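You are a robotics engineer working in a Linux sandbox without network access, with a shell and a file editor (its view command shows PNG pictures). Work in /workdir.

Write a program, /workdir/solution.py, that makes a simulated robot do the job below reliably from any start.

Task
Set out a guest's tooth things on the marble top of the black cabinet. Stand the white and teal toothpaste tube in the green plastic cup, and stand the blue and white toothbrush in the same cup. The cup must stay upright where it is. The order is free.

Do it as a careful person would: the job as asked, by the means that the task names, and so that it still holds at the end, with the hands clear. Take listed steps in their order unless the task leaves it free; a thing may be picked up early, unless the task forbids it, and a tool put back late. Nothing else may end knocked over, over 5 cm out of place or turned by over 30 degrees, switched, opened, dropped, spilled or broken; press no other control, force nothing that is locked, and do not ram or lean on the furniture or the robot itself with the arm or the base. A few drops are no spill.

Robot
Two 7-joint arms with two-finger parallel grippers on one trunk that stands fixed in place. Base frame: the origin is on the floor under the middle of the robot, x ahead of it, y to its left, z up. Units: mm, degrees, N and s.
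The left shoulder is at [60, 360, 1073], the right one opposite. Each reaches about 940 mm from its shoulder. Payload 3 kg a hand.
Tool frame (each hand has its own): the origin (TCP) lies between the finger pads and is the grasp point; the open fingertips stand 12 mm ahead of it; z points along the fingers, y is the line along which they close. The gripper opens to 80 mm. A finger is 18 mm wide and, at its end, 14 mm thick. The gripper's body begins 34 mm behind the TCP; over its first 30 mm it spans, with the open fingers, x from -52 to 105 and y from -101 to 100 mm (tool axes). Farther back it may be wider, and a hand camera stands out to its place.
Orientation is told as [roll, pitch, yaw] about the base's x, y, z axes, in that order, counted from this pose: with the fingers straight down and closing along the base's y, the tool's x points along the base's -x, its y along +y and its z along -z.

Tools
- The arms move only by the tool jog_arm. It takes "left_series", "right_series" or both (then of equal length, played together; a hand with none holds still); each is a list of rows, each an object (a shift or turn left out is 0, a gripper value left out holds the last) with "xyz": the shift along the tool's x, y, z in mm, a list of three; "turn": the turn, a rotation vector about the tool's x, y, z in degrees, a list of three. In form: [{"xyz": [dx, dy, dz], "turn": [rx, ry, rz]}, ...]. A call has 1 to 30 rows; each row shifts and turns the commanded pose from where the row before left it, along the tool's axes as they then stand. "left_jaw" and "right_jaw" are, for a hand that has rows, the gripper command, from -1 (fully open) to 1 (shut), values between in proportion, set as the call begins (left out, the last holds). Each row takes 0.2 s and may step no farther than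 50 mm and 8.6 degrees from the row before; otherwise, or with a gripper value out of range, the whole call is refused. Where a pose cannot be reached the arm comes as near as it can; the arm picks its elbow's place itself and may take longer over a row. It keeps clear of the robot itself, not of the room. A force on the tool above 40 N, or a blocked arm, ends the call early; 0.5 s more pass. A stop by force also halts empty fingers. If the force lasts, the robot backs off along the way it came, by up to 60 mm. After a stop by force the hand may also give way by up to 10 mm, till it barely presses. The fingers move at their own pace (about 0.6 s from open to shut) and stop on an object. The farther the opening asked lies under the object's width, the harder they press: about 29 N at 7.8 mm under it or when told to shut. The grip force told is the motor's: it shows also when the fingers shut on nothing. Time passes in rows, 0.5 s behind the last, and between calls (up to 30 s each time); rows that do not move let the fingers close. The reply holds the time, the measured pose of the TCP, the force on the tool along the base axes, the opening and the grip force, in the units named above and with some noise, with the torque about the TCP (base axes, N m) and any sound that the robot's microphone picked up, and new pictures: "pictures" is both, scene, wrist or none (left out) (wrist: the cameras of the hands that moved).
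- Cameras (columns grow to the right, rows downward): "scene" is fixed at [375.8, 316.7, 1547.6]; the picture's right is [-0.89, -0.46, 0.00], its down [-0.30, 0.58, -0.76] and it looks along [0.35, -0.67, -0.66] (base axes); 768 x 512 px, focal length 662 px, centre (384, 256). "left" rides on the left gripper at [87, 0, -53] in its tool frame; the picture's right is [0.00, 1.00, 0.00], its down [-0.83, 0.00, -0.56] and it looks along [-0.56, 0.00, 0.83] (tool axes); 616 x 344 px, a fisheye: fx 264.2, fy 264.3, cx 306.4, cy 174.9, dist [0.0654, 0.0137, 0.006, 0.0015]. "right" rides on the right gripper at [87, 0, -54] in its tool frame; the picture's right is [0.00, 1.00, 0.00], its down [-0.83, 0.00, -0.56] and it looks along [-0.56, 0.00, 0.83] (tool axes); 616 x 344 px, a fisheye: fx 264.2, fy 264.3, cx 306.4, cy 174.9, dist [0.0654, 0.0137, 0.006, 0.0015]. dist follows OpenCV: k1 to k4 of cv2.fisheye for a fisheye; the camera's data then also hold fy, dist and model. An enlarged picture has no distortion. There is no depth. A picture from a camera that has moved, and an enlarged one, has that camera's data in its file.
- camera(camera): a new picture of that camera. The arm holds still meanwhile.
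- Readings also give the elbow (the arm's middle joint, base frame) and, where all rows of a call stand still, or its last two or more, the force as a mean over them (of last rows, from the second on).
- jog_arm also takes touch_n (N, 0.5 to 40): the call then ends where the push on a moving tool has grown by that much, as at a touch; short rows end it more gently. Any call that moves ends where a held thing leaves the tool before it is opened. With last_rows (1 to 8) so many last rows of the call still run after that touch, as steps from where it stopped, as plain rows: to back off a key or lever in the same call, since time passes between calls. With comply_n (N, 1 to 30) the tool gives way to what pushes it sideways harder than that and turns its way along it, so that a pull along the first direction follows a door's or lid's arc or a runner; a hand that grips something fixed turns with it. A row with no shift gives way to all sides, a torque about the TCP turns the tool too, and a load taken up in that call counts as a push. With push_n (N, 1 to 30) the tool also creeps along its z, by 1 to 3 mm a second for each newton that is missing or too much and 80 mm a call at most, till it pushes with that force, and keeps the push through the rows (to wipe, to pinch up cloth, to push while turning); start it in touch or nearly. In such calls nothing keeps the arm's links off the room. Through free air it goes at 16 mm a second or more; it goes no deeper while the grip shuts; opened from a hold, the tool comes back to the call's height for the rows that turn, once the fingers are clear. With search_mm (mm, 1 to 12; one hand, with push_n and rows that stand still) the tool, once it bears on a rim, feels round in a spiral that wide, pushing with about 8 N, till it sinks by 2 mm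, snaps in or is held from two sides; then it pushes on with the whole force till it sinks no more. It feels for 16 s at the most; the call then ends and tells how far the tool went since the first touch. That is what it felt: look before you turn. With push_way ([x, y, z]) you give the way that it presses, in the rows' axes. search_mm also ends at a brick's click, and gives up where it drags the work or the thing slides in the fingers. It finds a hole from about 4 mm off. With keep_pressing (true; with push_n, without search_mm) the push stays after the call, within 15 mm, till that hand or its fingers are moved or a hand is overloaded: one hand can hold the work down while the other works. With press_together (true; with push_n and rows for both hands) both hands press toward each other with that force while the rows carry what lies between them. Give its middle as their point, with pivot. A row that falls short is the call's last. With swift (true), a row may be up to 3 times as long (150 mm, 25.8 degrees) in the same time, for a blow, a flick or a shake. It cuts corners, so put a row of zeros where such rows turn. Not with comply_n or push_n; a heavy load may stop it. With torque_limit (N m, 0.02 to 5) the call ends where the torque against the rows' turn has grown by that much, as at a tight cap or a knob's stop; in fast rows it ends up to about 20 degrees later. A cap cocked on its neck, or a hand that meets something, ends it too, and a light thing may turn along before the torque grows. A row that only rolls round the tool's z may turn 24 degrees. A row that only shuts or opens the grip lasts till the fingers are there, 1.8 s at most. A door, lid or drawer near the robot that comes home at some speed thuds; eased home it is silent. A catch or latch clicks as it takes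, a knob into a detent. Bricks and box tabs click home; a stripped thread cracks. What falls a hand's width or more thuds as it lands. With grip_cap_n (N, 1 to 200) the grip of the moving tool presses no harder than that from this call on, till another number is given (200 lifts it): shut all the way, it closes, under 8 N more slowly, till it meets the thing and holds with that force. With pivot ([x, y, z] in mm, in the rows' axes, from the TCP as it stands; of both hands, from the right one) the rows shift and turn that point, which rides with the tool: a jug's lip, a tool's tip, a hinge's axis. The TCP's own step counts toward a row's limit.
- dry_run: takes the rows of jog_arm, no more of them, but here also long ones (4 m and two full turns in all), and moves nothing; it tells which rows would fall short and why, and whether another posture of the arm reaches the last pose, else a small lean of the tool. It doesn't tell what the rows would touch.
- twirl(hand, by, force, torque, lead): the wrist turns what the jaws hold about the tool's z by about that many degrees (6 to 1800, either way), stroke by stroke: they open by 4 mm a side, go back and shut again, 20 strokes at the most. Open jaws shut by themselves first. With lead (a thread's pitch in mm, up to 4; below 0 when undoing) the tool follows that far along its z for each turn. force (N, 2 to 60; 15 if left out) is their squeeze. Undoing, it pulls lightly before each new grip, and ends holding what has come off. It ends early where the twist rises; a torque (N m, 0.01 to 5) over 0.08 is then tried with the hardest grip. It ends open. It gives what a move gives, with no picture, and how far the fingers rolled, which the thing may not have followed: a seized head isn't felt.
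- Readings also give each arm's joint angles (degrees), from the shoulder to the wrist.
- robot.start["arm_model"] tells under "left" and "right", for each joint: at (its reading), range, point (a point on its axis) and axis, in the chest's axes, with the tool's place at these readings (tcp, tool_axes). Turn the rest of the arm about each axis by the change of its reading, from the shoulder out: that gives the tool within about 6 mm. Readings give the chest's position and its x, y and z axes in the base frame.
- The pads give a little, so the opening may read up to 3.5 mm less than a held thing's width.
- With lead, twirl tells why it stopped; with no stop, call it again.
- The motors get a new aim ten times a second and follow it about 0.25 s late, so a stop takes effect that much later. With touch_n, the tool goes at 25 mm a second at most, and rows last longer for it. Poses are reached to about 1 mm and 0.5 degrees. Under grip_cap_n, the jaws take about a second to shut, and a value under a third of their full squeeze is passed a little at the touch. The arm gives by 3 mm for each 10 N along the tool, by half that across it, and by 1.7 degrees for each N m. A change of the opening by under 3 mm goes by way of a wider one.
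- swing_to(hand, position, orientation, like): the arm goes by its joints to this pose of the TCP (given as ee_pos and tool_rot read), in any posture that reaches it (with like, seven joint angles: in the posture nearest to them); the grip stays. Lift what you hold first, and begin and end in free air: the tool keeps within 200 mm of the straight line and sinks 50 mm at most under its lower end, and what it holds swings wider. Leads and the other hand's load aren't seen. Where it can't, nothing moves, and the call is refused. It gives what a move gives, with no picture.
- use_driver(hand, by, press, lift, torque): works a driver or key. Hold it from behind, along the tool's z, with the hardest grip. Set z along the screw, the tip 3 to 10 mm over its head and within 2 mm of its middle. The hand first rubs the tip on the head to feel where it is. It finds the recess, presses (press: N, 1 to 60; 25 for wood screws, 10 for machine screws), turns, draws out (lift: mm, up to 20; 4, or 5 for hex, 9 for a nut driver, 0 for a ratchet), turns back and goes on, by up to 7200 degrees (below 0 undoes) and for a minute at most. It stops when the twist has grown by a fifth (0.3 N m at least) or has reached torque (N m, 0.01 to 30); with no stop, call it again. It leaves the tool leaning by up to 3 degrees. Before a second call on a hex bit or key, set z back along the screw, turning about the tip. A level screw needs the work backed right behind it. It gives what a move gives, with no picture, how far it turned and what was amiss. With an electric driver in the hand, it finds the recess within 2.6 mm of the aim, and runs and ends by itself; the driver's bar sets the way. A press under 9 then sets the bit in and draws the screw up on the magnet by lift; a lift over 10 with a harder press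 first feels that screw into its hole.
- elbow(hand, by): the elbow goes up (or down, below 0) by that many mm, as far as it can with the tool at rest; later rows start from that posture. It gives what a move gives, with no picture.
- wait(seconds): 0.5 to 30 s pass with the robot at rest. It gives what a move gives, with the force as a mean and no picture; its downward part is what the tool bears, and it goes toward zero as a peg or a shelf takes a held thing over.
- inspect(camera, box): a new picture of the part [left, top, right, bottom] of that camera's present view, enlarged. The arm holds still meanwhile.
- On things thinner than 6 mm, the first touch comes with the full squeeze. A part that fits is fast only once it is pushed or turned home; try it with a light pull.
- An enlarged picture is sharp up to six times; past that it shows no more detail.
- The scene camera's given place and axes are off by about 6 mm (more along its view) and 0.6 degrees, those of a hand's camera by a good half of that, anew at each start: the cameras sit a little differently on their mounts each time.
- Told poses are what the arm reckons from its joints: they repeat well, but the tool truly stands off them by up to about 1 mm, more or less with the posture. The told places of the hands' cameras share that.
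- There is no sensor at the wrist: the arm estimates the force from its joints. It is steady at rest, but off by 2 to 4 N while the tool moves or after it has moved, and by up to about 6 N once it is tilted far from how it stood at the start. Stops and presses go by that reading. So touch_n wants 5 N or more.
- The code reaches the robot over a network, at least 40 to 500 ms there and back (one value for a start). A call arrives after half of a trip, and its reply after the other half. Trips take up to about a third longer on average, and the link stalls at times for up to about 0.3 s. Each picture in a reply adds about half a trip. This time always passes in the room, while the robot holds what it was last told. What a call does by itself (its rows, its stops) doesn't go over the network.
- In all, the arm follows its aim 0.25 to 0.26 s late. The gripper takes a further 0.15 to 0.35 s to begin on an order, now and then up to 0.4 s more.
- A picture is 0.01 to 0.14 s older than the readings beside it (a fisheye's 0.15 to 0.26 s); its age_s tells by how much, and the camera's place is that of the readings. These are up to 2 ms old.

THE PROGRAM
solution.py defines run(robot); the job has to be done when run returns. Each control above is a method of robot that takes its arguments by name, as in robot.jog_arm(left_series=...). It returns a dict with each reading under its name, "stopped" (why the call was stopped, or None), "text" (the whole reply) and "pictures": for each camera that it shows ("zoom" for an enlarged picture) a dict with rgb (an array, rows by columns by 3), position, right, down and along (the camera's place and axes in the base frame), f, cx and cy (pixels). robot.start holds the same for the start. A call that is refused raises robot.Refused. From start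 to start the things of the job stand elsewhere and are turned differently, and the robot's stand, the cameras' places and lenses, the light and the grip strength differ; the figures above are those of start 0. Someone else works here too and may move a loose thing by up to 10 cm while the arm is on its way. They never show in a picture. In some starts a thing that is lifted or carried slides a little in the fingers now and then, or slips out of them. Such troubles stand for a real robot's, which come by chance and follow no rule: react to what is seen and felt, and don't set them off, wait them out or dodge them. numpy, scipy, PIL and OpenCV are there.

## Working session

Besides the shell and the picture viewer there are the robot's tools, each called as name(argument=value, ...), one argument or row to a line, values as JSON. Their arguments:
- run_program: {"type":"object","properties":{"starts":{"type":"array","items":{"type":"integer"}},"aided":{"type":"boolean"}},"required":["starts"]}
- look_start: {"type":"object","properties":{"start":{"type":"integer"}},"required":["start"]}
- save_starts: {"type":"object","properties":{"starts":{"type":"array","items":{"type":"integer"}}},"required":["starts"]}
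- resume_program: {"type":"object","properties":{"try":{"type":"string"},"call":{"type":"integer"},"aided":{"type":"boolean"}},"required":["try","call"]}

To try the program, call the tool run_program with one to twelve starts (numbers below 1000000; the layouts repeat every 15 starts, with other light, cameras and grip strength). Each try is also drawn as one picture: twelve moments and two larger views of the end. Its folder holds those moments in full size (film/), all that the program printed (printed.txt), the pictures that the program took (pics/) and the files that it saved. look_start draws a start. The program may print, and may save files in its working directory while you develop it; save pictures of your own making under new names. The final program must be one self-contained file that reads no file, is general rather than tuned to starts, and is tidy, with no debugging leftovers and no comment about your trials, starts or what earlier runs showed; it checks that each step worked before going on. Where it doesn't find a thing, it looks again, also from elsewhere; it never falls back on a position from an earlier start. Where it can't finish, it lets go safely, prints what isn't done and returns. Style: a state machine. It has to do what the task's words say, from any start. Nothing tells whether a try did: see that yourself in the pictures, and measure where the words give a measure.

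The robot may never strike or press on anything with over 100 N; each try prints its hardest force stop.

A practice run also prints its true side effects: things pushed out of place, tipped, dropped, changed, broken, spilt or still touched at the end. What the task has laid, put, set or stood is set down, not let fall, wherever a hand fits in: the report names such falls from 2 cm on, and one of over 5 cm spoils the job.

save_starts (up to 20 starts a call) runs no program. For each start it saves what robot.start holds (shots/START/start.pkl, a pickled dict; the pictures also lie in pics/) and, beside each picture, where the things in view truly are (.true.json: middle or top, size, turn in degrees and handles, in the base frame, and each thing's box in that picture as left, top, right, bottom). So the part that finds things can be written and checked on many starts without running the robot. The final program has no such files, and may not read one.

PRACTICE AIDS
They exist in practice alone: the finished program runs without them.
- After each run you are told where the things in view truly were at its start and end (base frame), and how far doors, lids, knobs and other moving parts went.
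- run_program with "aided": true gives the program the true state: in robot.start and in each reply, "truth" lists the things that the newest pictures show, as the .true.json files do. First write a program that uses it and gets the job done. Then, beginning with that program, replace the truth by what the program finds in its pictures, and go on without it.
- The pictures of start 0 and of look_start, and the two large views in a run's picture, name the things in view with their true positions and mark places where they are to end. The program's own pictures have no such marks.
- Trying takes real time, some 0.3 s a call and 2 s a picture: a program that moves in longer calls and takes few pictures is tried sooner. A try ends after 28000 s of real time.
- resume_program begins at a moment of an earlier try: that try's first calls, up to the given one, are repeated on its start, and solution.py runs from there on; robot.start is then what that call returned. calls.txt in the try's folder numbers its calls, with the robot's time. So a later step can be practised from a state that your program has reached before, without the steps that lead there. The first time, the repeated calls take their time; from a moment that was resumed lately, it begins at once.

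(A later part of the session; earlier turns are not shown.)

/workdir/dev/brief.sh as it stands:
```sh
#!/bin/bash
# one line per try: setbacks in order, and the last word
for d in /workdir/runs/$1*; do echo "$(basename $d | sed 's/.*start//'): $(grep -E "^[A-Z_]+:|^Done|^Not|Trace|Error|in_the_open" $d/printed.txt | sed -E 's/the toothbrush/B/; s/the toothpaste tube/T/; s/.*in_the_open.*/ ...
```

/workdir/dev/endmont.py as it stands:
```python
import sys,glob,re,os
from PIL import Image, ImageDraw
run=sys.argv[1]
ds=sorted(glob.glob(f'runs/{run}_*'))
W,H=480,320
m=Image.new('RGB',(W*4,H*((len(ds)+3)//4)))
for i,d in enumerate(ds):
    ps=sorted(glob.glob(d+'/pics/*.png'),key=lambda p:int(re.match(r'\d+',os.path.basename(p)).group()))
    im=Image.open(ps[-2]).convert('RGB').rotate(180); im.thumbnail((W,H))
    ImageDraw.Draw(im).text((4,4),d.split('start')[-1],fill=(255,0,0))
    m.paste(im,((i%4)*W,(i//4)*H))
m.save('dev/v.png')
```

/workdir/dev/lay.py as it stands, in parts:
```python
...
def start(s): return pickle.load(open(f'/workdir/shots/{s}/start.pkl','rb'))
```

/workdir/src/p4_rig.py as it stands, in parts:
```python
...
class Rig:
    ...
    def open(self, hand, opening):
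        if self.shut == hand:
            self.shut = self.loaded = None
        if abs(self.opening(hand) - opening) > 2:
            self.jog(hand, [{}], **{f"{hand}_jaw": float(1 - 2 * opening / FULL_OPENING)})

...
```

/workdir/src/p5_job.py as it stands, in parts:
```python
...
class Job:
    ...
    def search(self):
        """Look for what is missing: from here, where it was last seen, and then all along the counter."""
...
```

View /workdir/runs/018_start1020/film.png

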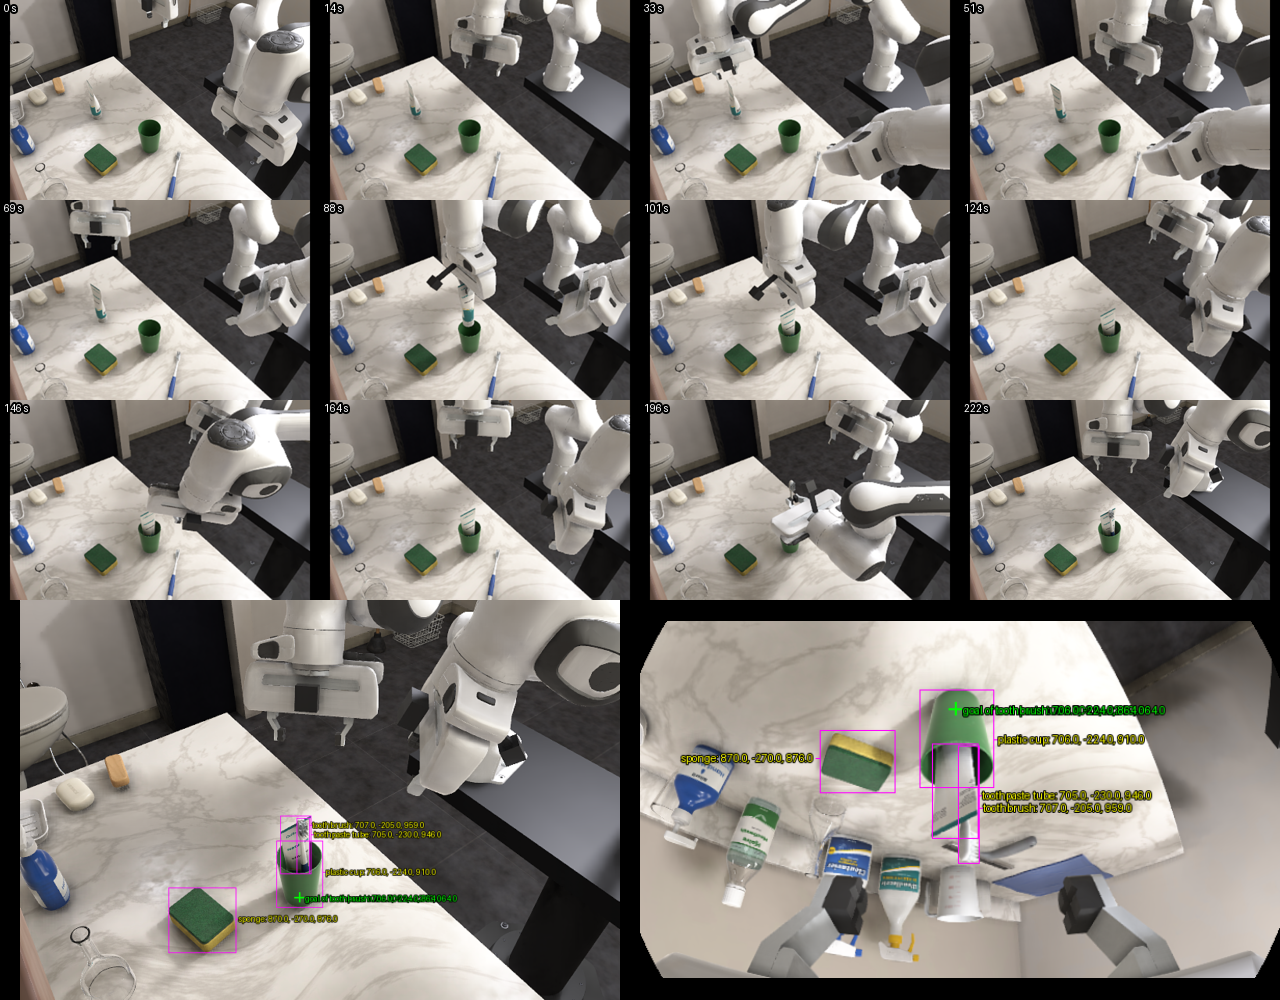

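run_program(
  starts=[1023,1025,1026,1027,1028,1029,1030,1031,1032,1033,1037,1039],
)

```text
start 1023: the program ran to its end; ended at 173 s after 103 calls; force stops 0; side effects: none; picture: runs/019_start1023/film.png
truly, at the start (base frame, mm): toothpaste tube middle [634.0, -92.0, 942.0], turned -14.0 degrees; beaker top [575.0, 130.0, 864.0], turned -150.0 degrees; toothbrush middle [711.0, 567.0, 868.0], turned -107.0 degrees; plastic cup middle [575.0, 130.0, 910.0], turned -150.0 degrees
truly, at the end (base frame, mm): toothpaste tube middle [575.0, 122.0, 946.0], turned 0.0 degrees; beaker top [575.0, 130.0, 864.0], turned -150.0 degrees; toothbrush middle [550.0, 138.0, 953.0], turned -151.0 degrees; plastic cup middle [575.0, 130.0, 910.0], turned -150.0 degrees
truly, parts that move: top left drawer slides from 0 (shut) to 420 (open) mm: -0 at the start, -0 to -0 on the way, -0 at the end; middle left drawer slides from 0 (shut) to 420 (open) mm: 0 at the start, 0 to 0 on the way, 0 at the end
Done: the tube and the brush stand in the cup.

start 1025: the program ran to its end; ended at 249 s after 189 calls; force stops 0; side effects: none; picture: runs/019_start1025/film.png
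truly, at the start (base frame, mm): toothpaste tube middle [654.0, -454.0, 942.0], turned -114.0 degrees; beaker top [807.0, -55.0, 864.0], turned 14.0 degrees; toothbrush middle [684.0, 116.0, 868.0], turned 135.0 degrees; plastic cup middle [807.0, -55.0, 910.0], turned 14.0 degrees; squeegee middle [920.0, 200.0, 872.0], turned -90.0 degrees
truly, at the end (base frame, mm): toothpaste tube middle [809.0, -60.0, 946.0], turned 179.0 degrees; beaker top [807.0, -55.0, 864.0], turned 14.0 degrees; toothbrush middle [809.0, -41.0, 959.0], turned -92.0 degrees; plastic cup middle [807.0, -55.0, 910.0], turned 14.0 degrees; sponge middle [870.0, -220.0, 876.0]; bud vase middle [1030.0, -200.0, 935.0], turned -90.0 degrees; bathroom spray trigger middle [1137.0, -56.0, 1085.0], turned to -0.0 degrees (shut 0.0, open 20.0); glass spray trigger middle [1129.0, 90.0, 1085.0], turned to -0.0 degrees (shut 0.0, open 20.0); squeegee middle [920.0, 200.0, 872.0], turned -90.0 degrees; bathroom spray middle [1150.0, -90.0, 995.0], turned -70.0 degrees
truly, parts that move: soap dispenser pump slides from 0 (shut) to 13 (open) mm: -0 at the start, -0 to -0 on the way, -0 at the end; top right drawer slides from 0 (shut) to 420 (open) mm: 0 at the start, 0 to 0 on the way, 0 at the end; glass spray trigger turns from 0 (shut) to 20 (open) degrees: -0 at the start, -0 to -0 on the way, -0 at the end; bathroom spray trigger turns from 0 (shut) to 20 (open) degrees: -0 at the start, -0 to -0 on the way, -0 at the end
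CARRY: the fingers are empty
CARRY: the fingers are empty
Done: the tube and the brush stand in the cup.

start 1026: the program ran to its end; ended at 279 s after 223 calls; force stops 0; side effects: none; picture: runs/019_start1026/film.png
truly, at the start (base frame, mm): toothpaste tube middle [546.0, -221.0, 942.0], turned -70.0 degrees; beaker top [596.0, -77.0, 864.0], turned -86.0 degrees; toothbrush middle [677.0, 137.0, 868.0], turned 45.0 degrees; plastic cup middle [596.0, -77.0, 910.0], turned -86.0 degrees; sponge middle [820.0, -270.0, 876.0]
truly, at the end (base frame, mm): toothpaste tube middle [597.0, -85.0, 946.0], turned 1.0 degrees; beaker top [596.0, -77.0, 864.0], turned -86.0 degrees; toothbrush middle [597.0, -66.0, 959.0], turned -86.0 degrees; plastic cup middle [596.0, -77.0, 910.0], turned -86.0 degrees; sponge middle [820.0, -270.0, 876.0]
truly, parts that move: soap dispenser pump slides from 0 (shut) to 13 (open) mm: -0 at the start, -0 to -0 on the way, -0 at the end; glass spray trigger turns from 0 (shut) to 20 (open) degrees: -0 at the start, -0 to -0 on the way, -0 at the end; top left drawer slides from 0 (shut) to 420 (open) mm: -0 at the start, -0 to -0 on the way, -0 at the end; left cupboard door turns from 0 (shut) to 105 (open) degrees: 0 at the start, 0 to 0 on the way, 0 at the end
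CARRY: the fingers are empty
CARRY: the fingers are empty
CARRY: the fingers are empty
Done: the tube and the brush stand in the cup.

start 1027: the program ran to its end; ended at 123 s after 103 calls; force stops 0; side effects: none; picture: runs/019_start1027/film.png
truly, at the start (base frame, mm): toothpaste tube middle [626.0, -85.0, 942.0], turned -119.0 degrees; beaker top [777.0, -34.0, 864.0], turned -164.0 degrees; toothbrush middle [528.0, 142.0, 868.0], turned -57.0 degrees; sponge middle [820.0, -220.0, 876.0]; plastic cup middle [777.0, -34.0, 910.0], turned -164.0 degrees
truly, at the end (base frame, mm): toothpaste tube middle [780.0, -40.0, 946.0], turned -180.0 degrees; beaker top [777.0, -34.0, 864.0], turned -164.0 degrees; toothbrush middle [777.0, -20.0, 959.0], turned -90.0 degrees; plastic cup middle [777.0, -34.0, 910.0], turned -164.0 degrees; sponge middle [820.0, -220.0, 876.0]; squeegee middle [870.0, 200.0, 872.0], turned -90.0 degrees; bud vase middle [980.0, -200.0, 935.0], turned -90.0 degrees; bathroom spray trigger middle [1087.0, -56.0, 1085.0], turned to -0.0 degrees (shut 0.0, open 20.0); soap dispenser pump middle [1000.0, -420.0, 1018.0], slid to -0.0 (shut 0.0, open 13.0)
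truly, parts that move: bathroom spray trigger turns from 0 (shut) to 20 (open) degrees: -0 at the start, -0 to -0 on the way, -0 at the end; soap dispenser pump slides from 0 (shut) to 13 (open) mm: -0 at the start, -0 to -0 on the way, -0 at the end; left cupboard door turns from 0 (shut) to 105 (open) degrees: 0 at the start, 0 to 0 on the way, 0 at the end; glass spray trigger turns from 0 (shut) to 20 (open) degrees: -0 at the start, -0 to -0 on the way, -0 at the end
Done: the tube and the brush stand in the cup.

start 1028: the program ran to its end; ended at 165 s after 108 calls; force stops 0; side effects: none; picture: runs/019_start1028/film.png
truly, at the start (base frame, mm): toothpaste tube middle [605.0, -262.0, 942.0], turned 27.0 degrees; beaker top [817.0, -135.0, 864.0], turned -171.0 degrees; toothbrush middle [606.0, -41.0, 868.0], turned 6.0 degrees; plastic cup middle [817.0, -135.0, 910.0], turned -171.0 degrees
truly, at the end (base frame, mm): toothpaste tube middle [819.0, -141.0, 946.0], turned 0.0 degrees; beaker top [817.0, -135.0, 864.0], turned -171.0 degrees; toothbrush middle [841.0, -124.0, 954.0], turned -26.0 degrees; plastic cup middle [817.0, -135.0, 910.0], turned -171.0 degrees; sponge middle [870.0, -270.0, 876.0]; bud vase middle [1030.0, -250.0, 935.0], turned -90.0 degrees; soap dispenser pump middle [1050.0, -470.0, 1018.0], slid to -0.0 (shut 0.0, open 13.0); squeegee middle [920.0, 150.0, 872.0], turned -90.0 degrees; bathroom spray trigger middle [1137.0, -106.0, 1085.0], turned to -0.0 degrees (shut 0.0, open 20.0); glass spray trigger middle [1129.0, 40.0, 1085.0], turned to -0.0 degrees (shut 0.0, open 20.0); lid middle [1160.0, -360.0, 1061.0], turned -90.0 degrees
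truly, parts that move: soap dispenser pump slides from 0 (shut) to 13 (open) mm: -0 at the start, -0 to -0 on the way, -0 at the end; glass spray trigger turns from 0 (shut) to 20 (open) degrees: -0 at the start, -0 to -0 on the way, -0 at the end; bathroom spray trigger turns from 0 (shut) to 20 (open) degrees: -0 at the start, -0 to -0 on the way, -0 at the end; left cupboard door turns from 0 (shut) to 105 (open) degrees: 0 at the start, 0 to 0 on the way, 0 at the end; right cupboard door turns from 0 (shut) to 105 (open) degrees: 0 at the start, 0 to 0 on the way, 0 at the end
Done: the tube and the brush stand in the cup.

start 1029: the program ran to its end; ended at 331 s after 290 calls; force stops 0; side effects: none; picture: runs/019_start1029/film.png
truly, at the start (base frame, mm): toothpaste tube middle [858.0, -428.0, 942.0], turned -12.0 degrees; beaker top [642.0, -97.0, 864.0], turned -123.0 degrees; toothbrush middle [721.0, 263.0, 868.0], turned -153.0 degrees; plastic cup middle [642.0, -97.0, 910.0], turned -123.0 degrees
truly, at the end (base frame, mm): toothpaste tube middle [645.0, -103.0, 946.0], turned 0.0 degrees; beaker top [642.0, -97.0, 864.0], turned -123.0 degrees; toothbrush middle [646.0, -64.0, 958.0], turned 81.0 degrees; plastic cup middle [642.0, -97.0, 910.0], turned -123.0 degrees; sponge middle [920.0, -270.0, 876.0]
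truly, parts that move: soap dispenser pump slides from 0 (shut) to 13 (open) mm: -0 at the start, -0 to -0 on the way, -0 at the end; top right drawer slides from 0 (shut) to 420 (open) mm: 0 at the start, 0 to 0 on the way, 0 at the end; top left drawer slides from 0 (shut) to 420 (open) mm: -0 at the start, -0 to -0 on the way, -0 at the end; left cupboard door turns from 0 (shut) to 105 (open) degrees: 0 at the start, 0 to 0 on the way, 0 at the end
CARRY: the fingers are empty
CARRY: the fingers are empty
CARRY: the fingers are empty
CARRY: the fingers are empty
CARRY: the fingers are empty
Done: the tube and the brush stand in the cup.

start 1030: the program ran to its end; ended at 247 s after 167 calls; force stops 0; side effects: none; picture: runs/019_start1030/film.png
truly, at the start (base frame, mm): toothpaste tube middle [625.0, -250.0, 942.0], turned -124.0 degrees; beaker top [722.0, -154.0, 864.0], turned -22.0 degrees; toothbrush middle [558.0, 30.0, 868.0], turned -115.0 degrees; plastic cup middle [722.0, -154.0, 910.0], turned -22.0 degrees; squeegee middle [870.0, 150.0, 872.0], turned -90.0 degrees; sponge middle [820.0, -270.0, 876.0]
truly, at the end (base frame, mm): toothpaste tube middle [724.0, -160.0, 946.0], turned -180.0 degrees; beaker top [722.0, -154.0, 864.0], turned -22.0 degrees; toothbrush middle [723.0, -142.0, 959.0], turned -83.0 degrees; plastic cup middle [722.0, -154.0, 910.0], turned -22.0 degrees; sponge middle [820.0, -270.0, 876.0]; bud vase middle [980.0, -250.0, 935.0], turned -90.0 degrees; soap dispenser pump middle [1000.0, -470.0, 1018.0], slid to -0.0 (shut 0.0, open 13.0)
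truly, parts that move: soap dispenser pump slides from 0 (shut) to 13 (open) mm: -0 at the start, -0 to -0 on the way, -0 at the end; left cupboard door turns from 0 (shut) to 105 (open) degrees: 0 at the start, 0 to 0 on the way, 0 at the end; glass spray trigger turns from 0 (shut) to 20 (open) degrees: -0 at the start, -0 to -0 on the way, -0 at the end; bathroom spray trigger turns from 0 (shut) to 20 (open) degrees: -0 at the start, -0 to -0 on the way, -0 at the end
PLAN: no free way to the toothbrush
CARRY: the fingers are empty
APPROACH: the toothbrush is no longer where it was
Done: the tube and the brush stand in the cup.

start 1031: the program ran to its end; ended at 189 s after 117 calls; force stops 0; side effects: none; picture: runs/019_start1031/film.png
truly, at the start (base frame, mm): toothpaste tube middle [849.0, -358.0, 942.0], turned -5.0 degrees; beaker top [719.0, -241.0, 864.0], turned 123.0 degrees; toothbrush middle [665.0, 362.0, 868.0], turned -53.0 degrees; plastic cup middle [719.0, -241.0, 910.0], turned 123.0 degrees; sponge middle [870.0, -220.0, 876.0]
truly, at the end (base frame, mm): toothpaste tube middle [719.0, -247.0, 946.0], turned 0.0 degrees; beaker top [719.0, -241.0, 864.0], turned 123.0 degrees; toothbrush middle [718.0, -221.0, 959.0], turned 41.0 degrees; plastic cup middle [719.0, -241.0, 910.0], turned 123.0 degrees; sponge middle [870.0, -220.0, 876.0]
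truly, parts that move: soap dispenser pump slides from 0 (shut) to 13 (open) mm: -0 at the start, -0 to -0 on the way, -0 at the end; top right drawer slides from 0 (shut) to 420 (open) mm: 0 at the start, 0 to 0 on the way, 0 at the end; glass spray trigger turns from 0 (shut) to 20 (open) degrees: -0 at the start, -0 to -0 on the way, -0 at the end; bathroom spray trigger turns from 0 (shut) to 20 (open) degrees: -0 at the start, -0 to -0 on the way, -0 at the end; top left drawer slides from 0 (shut) to 420 (open) mm: -0 at the start, -0 to -0 on the way, -0 at the end; middle left drawer slides from 0 (shut) to 420 (open) mm: 0 at the start, 0 to 0 on the way, 0 at the end
GRIP: the toothbrush is not between the fingers
Done: the tube and the brush stand in the cup.

start 1032: the program ran to its end; ended at 126 s after 100 calls; force stops 0; side effects: none; picture: runs/019_start1032/film.png
truly, at the start (base frame, mm): toothpaste tube middle [617.0, -345.0, 942.0], turned -177.0 degrees; beaker top [523.0, 147.0, 864.0], turned 144.0 degrees; toothbrush middle [654.0, 358.0, 868.0], turned -38.0 degrees; plastic cup middle [523.0, 147.0, 910.0], turned 144.0 degrees; sponge middle [820.0, -270.0, 876.0]; bud vase middle [980.0, -250.0, 935.0], turned -90.0 degrees
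truly, at the end (base frame, mm): toothpaste tube middle [524.0, 142.0, 946.0], turned 180.0 degrees; beaker top [523.0, 147.0, 864.0], turned 144.0 degrees; toothbrush middle [523.0, 166.0, 959.0], turned -94.0 degrees; plastic cup middle [523.0, 147.0, 910.0], turned 144.0 degrees
truly, parts that move: soap dispenser pump slides from 0 (shut) to 13 (open) mm: -0 at the start, -0 to -0 on the way, -0 at the end; top right drawer slides from 0 (shut) to 420 (open) mm: 0 at the start, 0 to 0 on the way, 0 at the end; top left drawer slides from 0 (shut) to 420 (open) mm: -0 at the start, -0 to -0 on the way, -0 at the end; middle left drawer slides from 0 (shut) to 420 (open) mm: 0 at the start, 0 to 0 on the way, 0 at the end
Done: the tube and the brush stand in the cup.

start 1033: the program ran to its end; ended at 134 s after 103 calls; force stops 0; side effects: none; picture: runs/019_start1033/film.png
truly, at the start (base frame, mm): toothpaste tube middle [711.0, -350.0, 942.0], turned 64.0 degrees; beaker top [561.0, -194.0, 864.0], turned -169.0 degrees; toothbrush middle [730.0, -55.0, 868.0], turned -174.0 degrees; plastic cup middle [561.0, -194.0, 910.0], turned -169.0 degrees
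truly, at the end (base frame, mm): toothpaste tube middle [562.0, -200.0, 946.0], turned 0.0 degrees; beaker top [561.0, -194.0, 864.0], turned -169.0 degrees; toothbrush middle [562.0, -178.0, 959.0], turned -93.0 degrees; plastic cup middle [561.0, -194.0, 910.0], turned -169.0 degrees
truly, parts that move: soap dispenser pump slides from 0 (shut) to 13 (open) mm: -0 at the start, -0 to -0 on the way, -0 at the end; top right drawer slides from 0 (shut) to 420 (open) mm: 0 at the start, 0 to 0 on the way, 0 at the end; right cupboard door turns from 0 (shut) to 105 (open) degrees: 0 at the start, 0 to 0 on the way, 0 at the end
Done: the tube and the brush stand in the cup.

start 1037: the program ran to its end; ended at 142 s after 99 calls; force stops 0; side effects: none; picture: runs/019_start1037/film.png
truly, at the start (base frame, mm): toothpaste tube middle [652.0, -104.0, 942.0], turned -56.0 degrees; beaker top [833.0, -47.0, 864.0], turned 18.0 degrees; toothbrush middle [656.0, 461.0, 868.0], turned 78.0 degrees; plastic cup middle [833.0, -47.0, 910.0], turned 18.0 degrees; sponge middle [920.0, -220.0, 876.0]
truly, at the end (base frame, mm): toothpaste tube middle [832.0, -52.0, 946.0], turned -16.0 degrees; beaker top [833.0, -47.0, 864.0], turned 18.0 degrees; toothbrush middle [836.0, -29.0, 959.0], turned -78.0 degrees; plastic cup middle [833.0, -47.0, 910.0], turned 18.0 degrees; sponge middle [920.0, -220.0, 876.0]; bud vase middle [1080.0, -200.0, 935.0], turned -90.0 degrees; bathroom spray trigger middle [1187.0, -56.0, 1085.0], turned to -0.0 degrees (shut 0.0, open 20.0); soap dispenser pump middle [1100.0, -420.0, 1018.0], slid to -0.0 (shut 0.0, open 13.0)
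truly, parts that move: glass spray trigger turns from 0 (shut) to 20 (open) degrees: -0 at the start, -0 to -0 on the way, -0 at the end; soap dispenser pump slides from 0 (shut) to 13 (open) mm: -0 at the start, -0 to -0 on the way, -0 at the end; bathroom spray trigger turns from 0 (shut) to 20 (open) degrees: -0 at the start, -0 to -0 on the way, -0 at the end; top left drawer slides from 0 (shut) to 420 (open) mm: -0 at the start, -0 to -0 on the way, -0 at the end; middle left drawer slides from 0 (shut) to 420 (open) mm: 0 at the start, 0 to 0 on the way, 0 at the end
Done: the tube and the brush stand in the cup.

start 1039: the program ran to its end; ended at 131 s after 100 calls; force stops 0; side effects: none; picture: runs/019_start1039/film.png
truly, at the start (base frame, mm): toothpaste tube middle [756.0, -291.0, 942.0], turned 14.0 degrees; beaker top [698.0, 183.0, 864.0], turned -153.0 degrees; toothbrush middle [756.0, 504.0, 868.0], turned -101.0 degrees; plastic cup middle [698.0, 183.0, 910.0], turned -153.0 degrees
truly, at the end (base frame, mm): toothpaste tube middle [699.0, 177.0, 946.0], turned 0.0 degrees; beaker top [698.0, 183.0, 864.0], turned -153.0 degrees; toothbrush middle [698.0, 215.0, 957.0], turned 109.0 degrees; plastic cup middle [698.0, 183.0, 910.0], turned -153.0 degrees; squeegee middle [970.0, 200.0, 872.0], turned -90.0 degrees
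truly, parts that move: soap dispenser pump slides from 0 (shut) to 13 (open) mm: -0 at the start, -0 to -0 on the way, -0 at the end; top right drawer slides from 0 (shut) to 420 (open) mm: 0 at the start, 0 to 0 on the way, 0 at the end; top left drawer slides from 0 (shut) to 420 (open) mm: -0 at the start, -0 to -0 on the way, -0 at the end; middle left drawer slides from 0 (shut) to 420 (open) mm: 0 at the start, 0 to 0 on the way, 0 at the end
Done: the tube and the brush stand in the cup.
```

```bash
cd /workdir && sed -n 1,60p solution.py; grep -nE "open\(|pickle|np\.load|imread|imwrite|truth|sleep|TODO|debug|start [0-9]|trial" solution.py; awk 'length>120' solution.py | wc -l; python3 -m pyflakes solution.py 2>&1 | head
```

```text
"""Stand the toothpaste tube and the toothbrush in the green cup.

A state machine takes one thing after the other through search, plan, approach, grip, carry, aim, lower, release
and check. Things are found by fitting their shapes to the coloured parts seen in the pictures. Every path is first
played through on a model of the arms and the room. While one hand works, the camera of the other one watches.
Lengths are in mm; angles are in radians unless a name or a call says otherwise.
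"""
from collections import Counter
from contextlib import suppress
from dataclasses import dataclass, field, replace
from enum import Enum, auto
from itertools import islice, product, repeat

import cv2
import numpy as np
from scipy.linalg import block_diag, null_space
from scipy.ndimage import map_coordinates
from scipy.spatial import ConvexHull
from scipy.spatial.distance import cdist
from scipy.spatial.transform import Rotation

HANDS = ("left", "right")
OTHER = {"left": "right", "right": "left"}
OUTWARD = {"left": 1.0, "right": -1.0}
UP = np.array([0.0, 0.0, 1.0])
LEVEL = np.eye(3)[:2]
NO_BALLS = (np.zeros((0, 3)), np.zeros(0))
FINGERS_DOWN = np.diag([-1.0, 1.0, -1.0])
DEG = np.pi / 180

COUNTER_TOP = 860.0
COUNTER_LENGTH = 1470.0
CUP_FLOOR = 4.0
FULL_OPENING = 80.0
FINGER_TIP = 12.0
FINGER_HALF_WIDTH = 9.0


# ---------------------------------------------------------------------------------------------------------- geometry

def unit(v):
    return v / (np.linalg.norm(v, axis=-1, keepdims=True) + 1e-12)


def heading(angle):
    """The level unit vector at this angle from the base's x."""
    return np.stack([np.cos(angle), np.sin(angle), np.zeros_like(angle)], axis=-1)


def turn(vector):
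    """Rotation matrices of rotation vectors."""
    vector = np.asarray(vector, float)
    return Rotation.from_rotvec(vector.reshape(-1, 3)).as_matrix().reshape(vector.shape + (3,))


def turn_vector(matrix):
    return Rotation.from_matrix(matrix.reshape(-1, 3, 3)).as_rotvec().reshape(matrix.shape[:-1])


def turn_between(a, b):
226:        trials = mean + random.standard_normal((count, len(shape))) @ shape
227:        trials[0] = mean
228:        elite = trials[np.argsort(-score(trials), kind="stable")[:count // 8]]
892:def places_in_the_open(thing, room, propped=False):
911:    return places_in_the_open(thing, room, propped=True)
1005:    def open(self, hand, opening):
1048:        self.open(hand, FULL_OPENING)
1326:        rig.open(hand, opening_for(route.width, APPROACH_PLAY))
1345:            rig.open(hand, opening_for(rig.opening(hand), RELEASE_PLAY))
1475:            self.rig.open(hand, FULL_OPENING)
1524:            rig.open(hand, opening_for(rig.opening(hand), RELEASE_PLAY))
0
python3.13: No module named pyflakes
```

```bash
cd /workdir && python3 dev/endmont.py 019; dev/brief.sh 019; echo; grep -c "fingers are empty" runs/01[89]_*/printed.txt | grep -v ":0"; cmp solution.py runs/019_start1039/solution.py && cmp solution.py runs/018_start1012/solution.py && echo same; cp solution.py dev/final_019.py
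```

```text
1023: Done|
1025: CARRY: empty|CARRY: empty|Done|
1026: CARRY: empty|CARRY: empty|CARRY: empty|Done|
1027: Done|
1028: Done|
1029: CARRY: empty|CARRY: empty|CARRY: empty|CARRY: empty|CARRY: empty|Done|
1030: PLAN: no free way to B|CARRY: empty|APPROACH: B moved|Done|
1031: GRIP: B gone|Done|
1032: Done|
1033: Done|
1037: Done|
1039: Done|

runs/018_start1014/printed.txt:2
runs/018_start1020/printed.txt:2
runs/019_start1025/printed.txt:2
runs/019_start1026/printed.txt:3
runs/019_start1029/printed.txt:5
runs/019_start1030/printed.txt:1
same
```

View /workdir/dev/v.png

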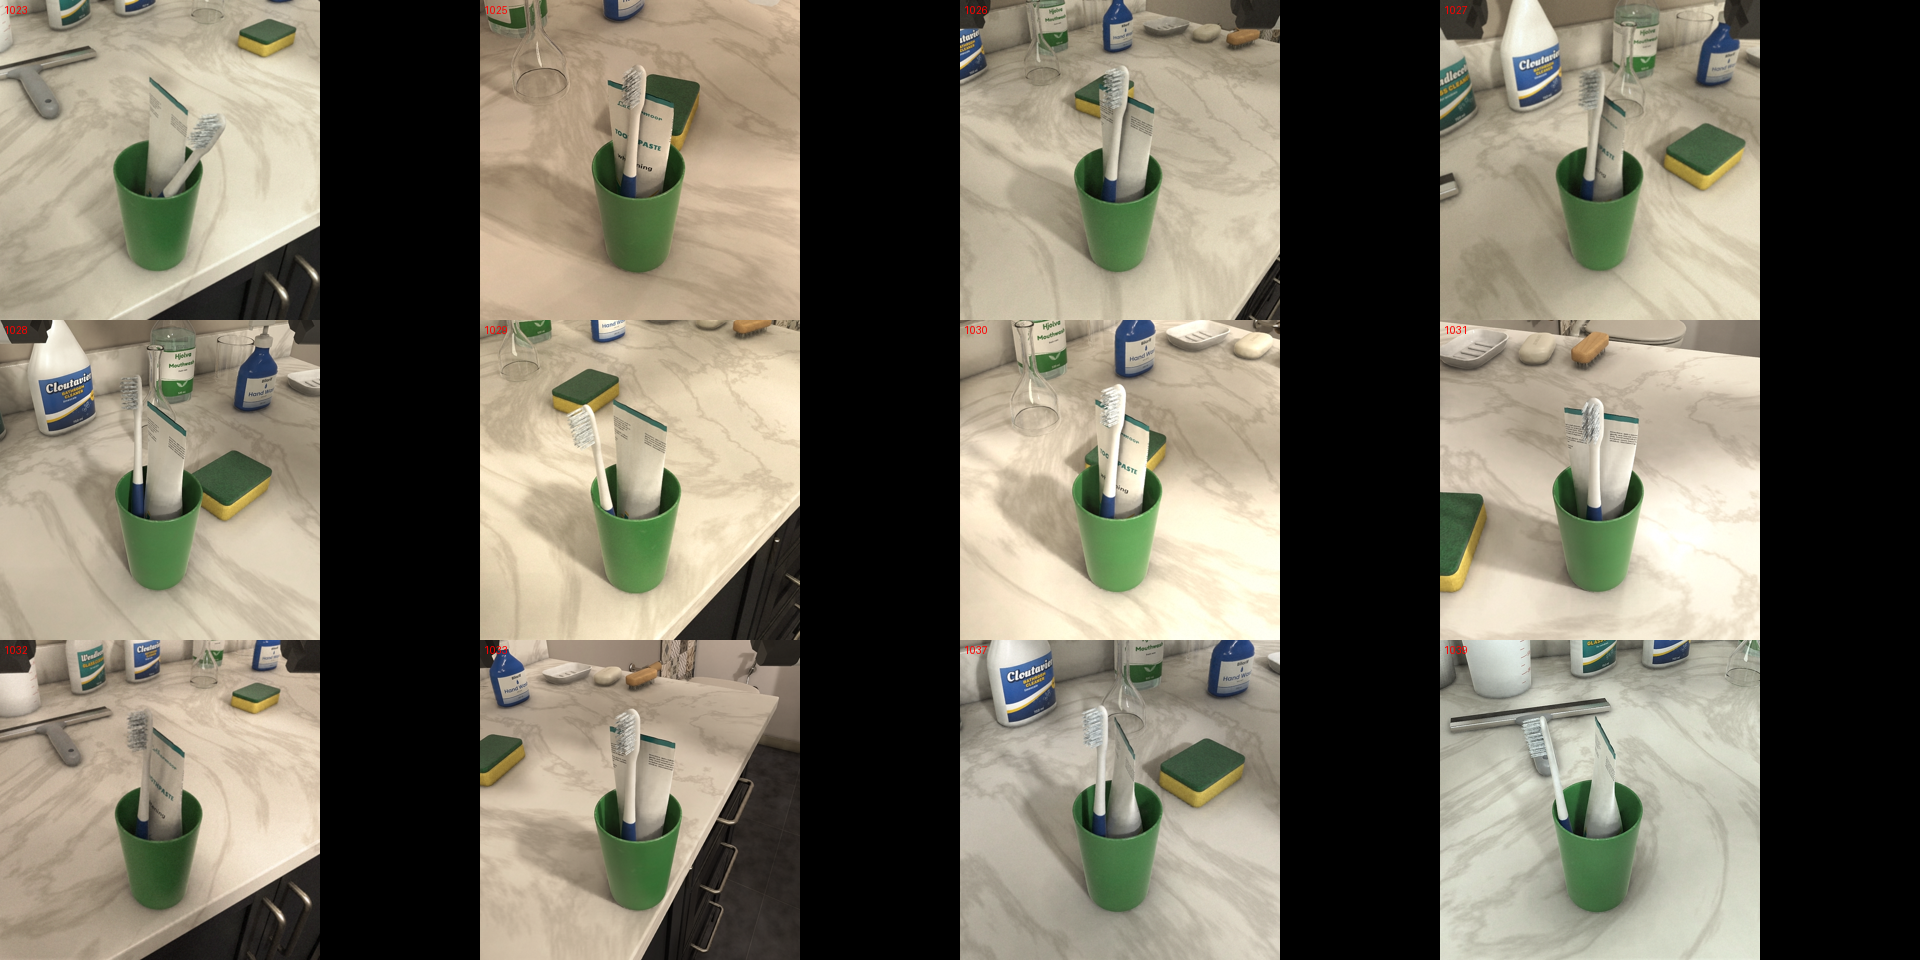

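View /workdir/runs/019_start1029/film.png

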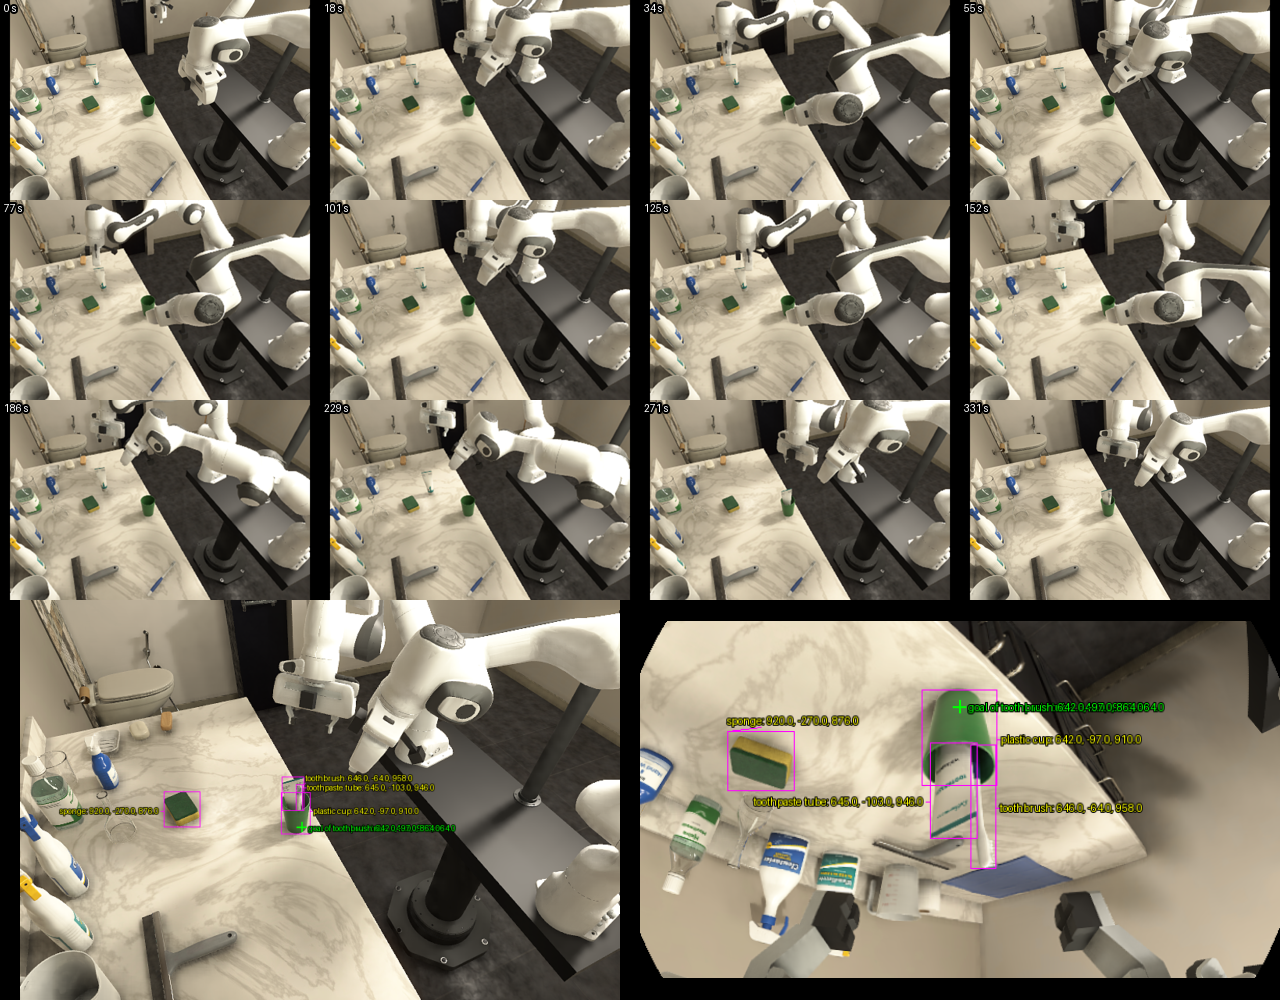

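View /workdir/runs/019_start1030/film.png

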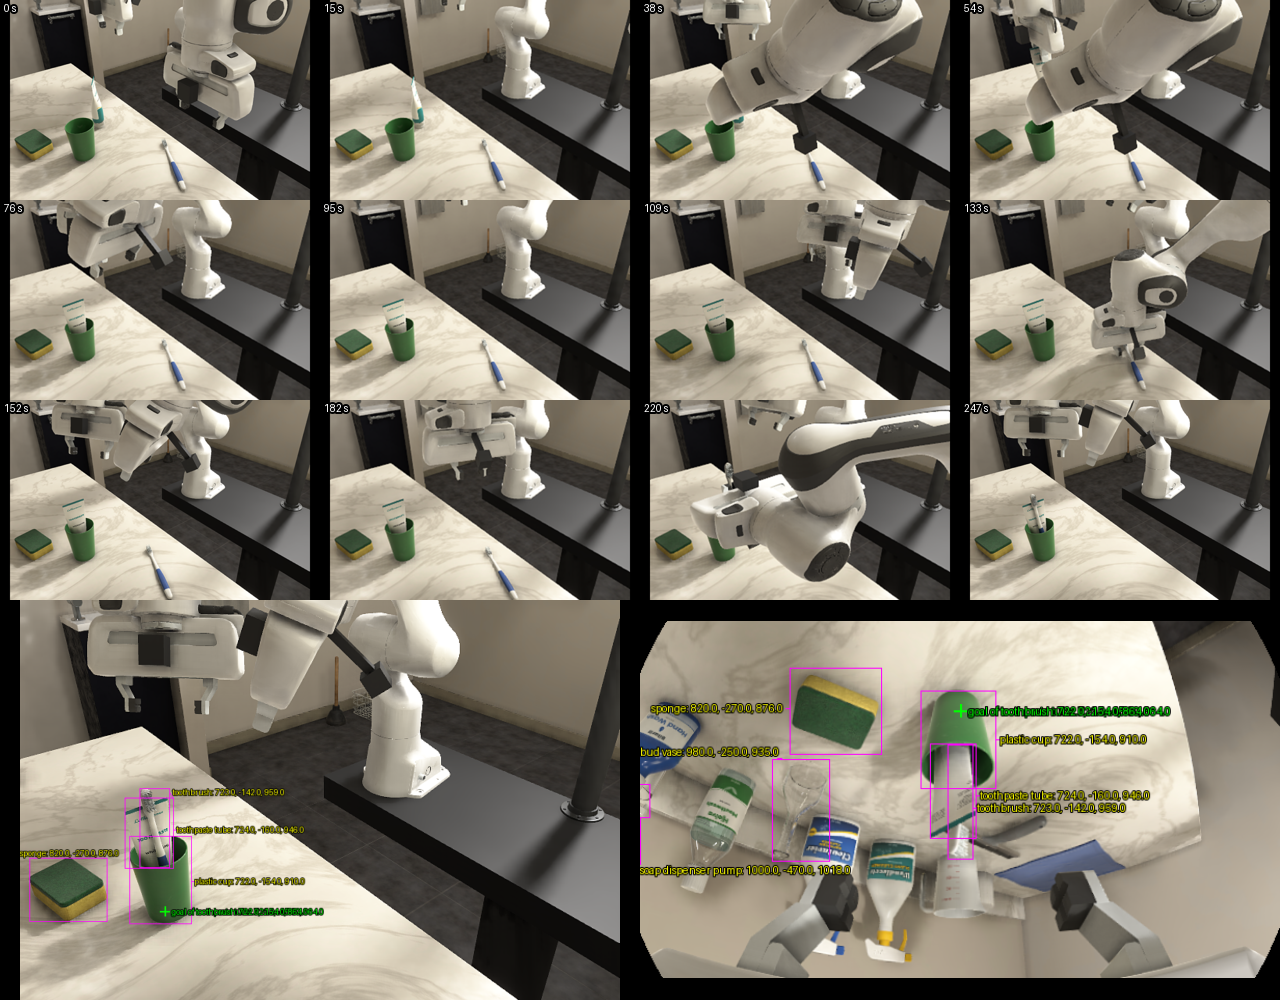

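```bash
cd /workdir && for d in runs/*_start*; do s=${d##*start}; s=${s%%_*}; if [ $((s%15)) = 9 ]; then echo "$d empties: $(grep -c 'are empty' $d/printed.txt)"; fi; done; echo; python3 - <<'E'
import glob,re,collections
n=collections.defaultdict(list)
for d in sorted(glob.glob('runs/01[0-9]_start*')):
    if d.startswith('runs/014'): continue
    s=int(re.search(r'start(\d+)',d).group(1))
    n[s%15].append((s,open(d+'/printed.txt').read().count('are empty')))
for k in sorted(n): print(k,n[k])
E
cat dev/build.sh; ls dev
```

```text
runs/010_start9 empties: 0
runs/011_start204 empties: 1
runs/013_start219 empties: 2
runs/015_start234 empties: 1
runs/016_start249 empties: 0
runs/018_start1014 empties: 2
runs/019_start1029 empties: 5

0 [(210, 0), (210, 0), (225, 0), (1005, 0), (1020, 2)]
1 [(211, 0), (226, 0), (241, 1), (1006, 5), (1021, 0)]
2 [(2, 5), (2, 0), (212, 4), (212, 1), (227, 0), (1007, 1), (1022, 0), (1037, 0)]
3 [(213, 0), (228, 0), (243, 0), (1008, 0), (1023, 0)]
4 [(214, 0), (229, 0), (244, 0), (1009, 0), (1024, 0), (1039, 0)]
5 [(200, 0), (215, 0), (230, 1), (1010, 0), (1025, 2)]
6 [(6, 0), (201, 0), (216, 0), (231, 0), (1011, 0), (1026, 3)]
7 [(7, 0), (202, 0), (217, 1), (232, 0), (1012, 0), (1027, 0)]
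8 [(8, 0), (203, 0), (218, 3), (233, 0), (1013, 0), (1028, 0)]
9 [(9, 0), (204, 1), (219, 2), (234, 1), (249, 0), (1014, 2), (1029, 5)]
10 [(10, 0), (205, 0), (220, 2), (235, 0), (1000, 0), (1015, 0), (1030, 1)]
11 [(11, 0), (206, 1), (221, 1), (236, 0), (1001, 0), (1016, 0), (1031, 0)]
12 [(12, 0), (12, 0), (207, 0), (222, 1), (222, 0), (237, 0), (252, 0), (1002, 0), (1017, 0), (1032, 0)]
13 [(13, 0), (208, 0), (208, 0), (223, 0), (238, 0), (1003, 0), (1018, 0), (1033, 0)]
14 [(14, 0), (209, 0), (224, 0), (1004, 0), (1019, 0)]
#!/bin/bash
# dev/build.sh [debug [extra files]]
cd /workdir; cat src/p1_geom.py <(echo) src/p2_vision.py <(echo) src/p3_plan.py src/p4_rig.py src/p5_job.py > solution.py
if [ "$1" = debug ]; then shift; cat dev/debug.py "$@" >> solution.py; fi
python3 -c "import ast;ast.parse(open('solution.py').read())" && wc -l solution.py
base.py
brief.sh
build.sh
c.py
cases
cases.py
col.py
debug.py
ed.py
endmont.py
final_017.py
final_019.py
harvest.py
kin.py
lay.py
m.py
m_left0.png
m_left1.png
m_left2.png
m_right0.png
m_right1.png
m_right2.png
m_scene0.png
m_scene1.png
m_scene2.png
meas.py
meas2.py
mont.py
p212.py
r212.py
r222.py
r249.py
r249b.py
rect.py
replay.py
show.py
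slips.py
sol_010.py
sol_011.py
sol_012.py
sol_013.py
sol_015.py
sum.sh
t1.py
t2.py
t2s.py
t3.py
t4.py
t5.py
tcal.py
tdet.py
tfit0.py
tplan.py
tplan2.py
tplan3.py
tplan4.py
tr.py
v.png
x_inject.py
x_regroup.py
```

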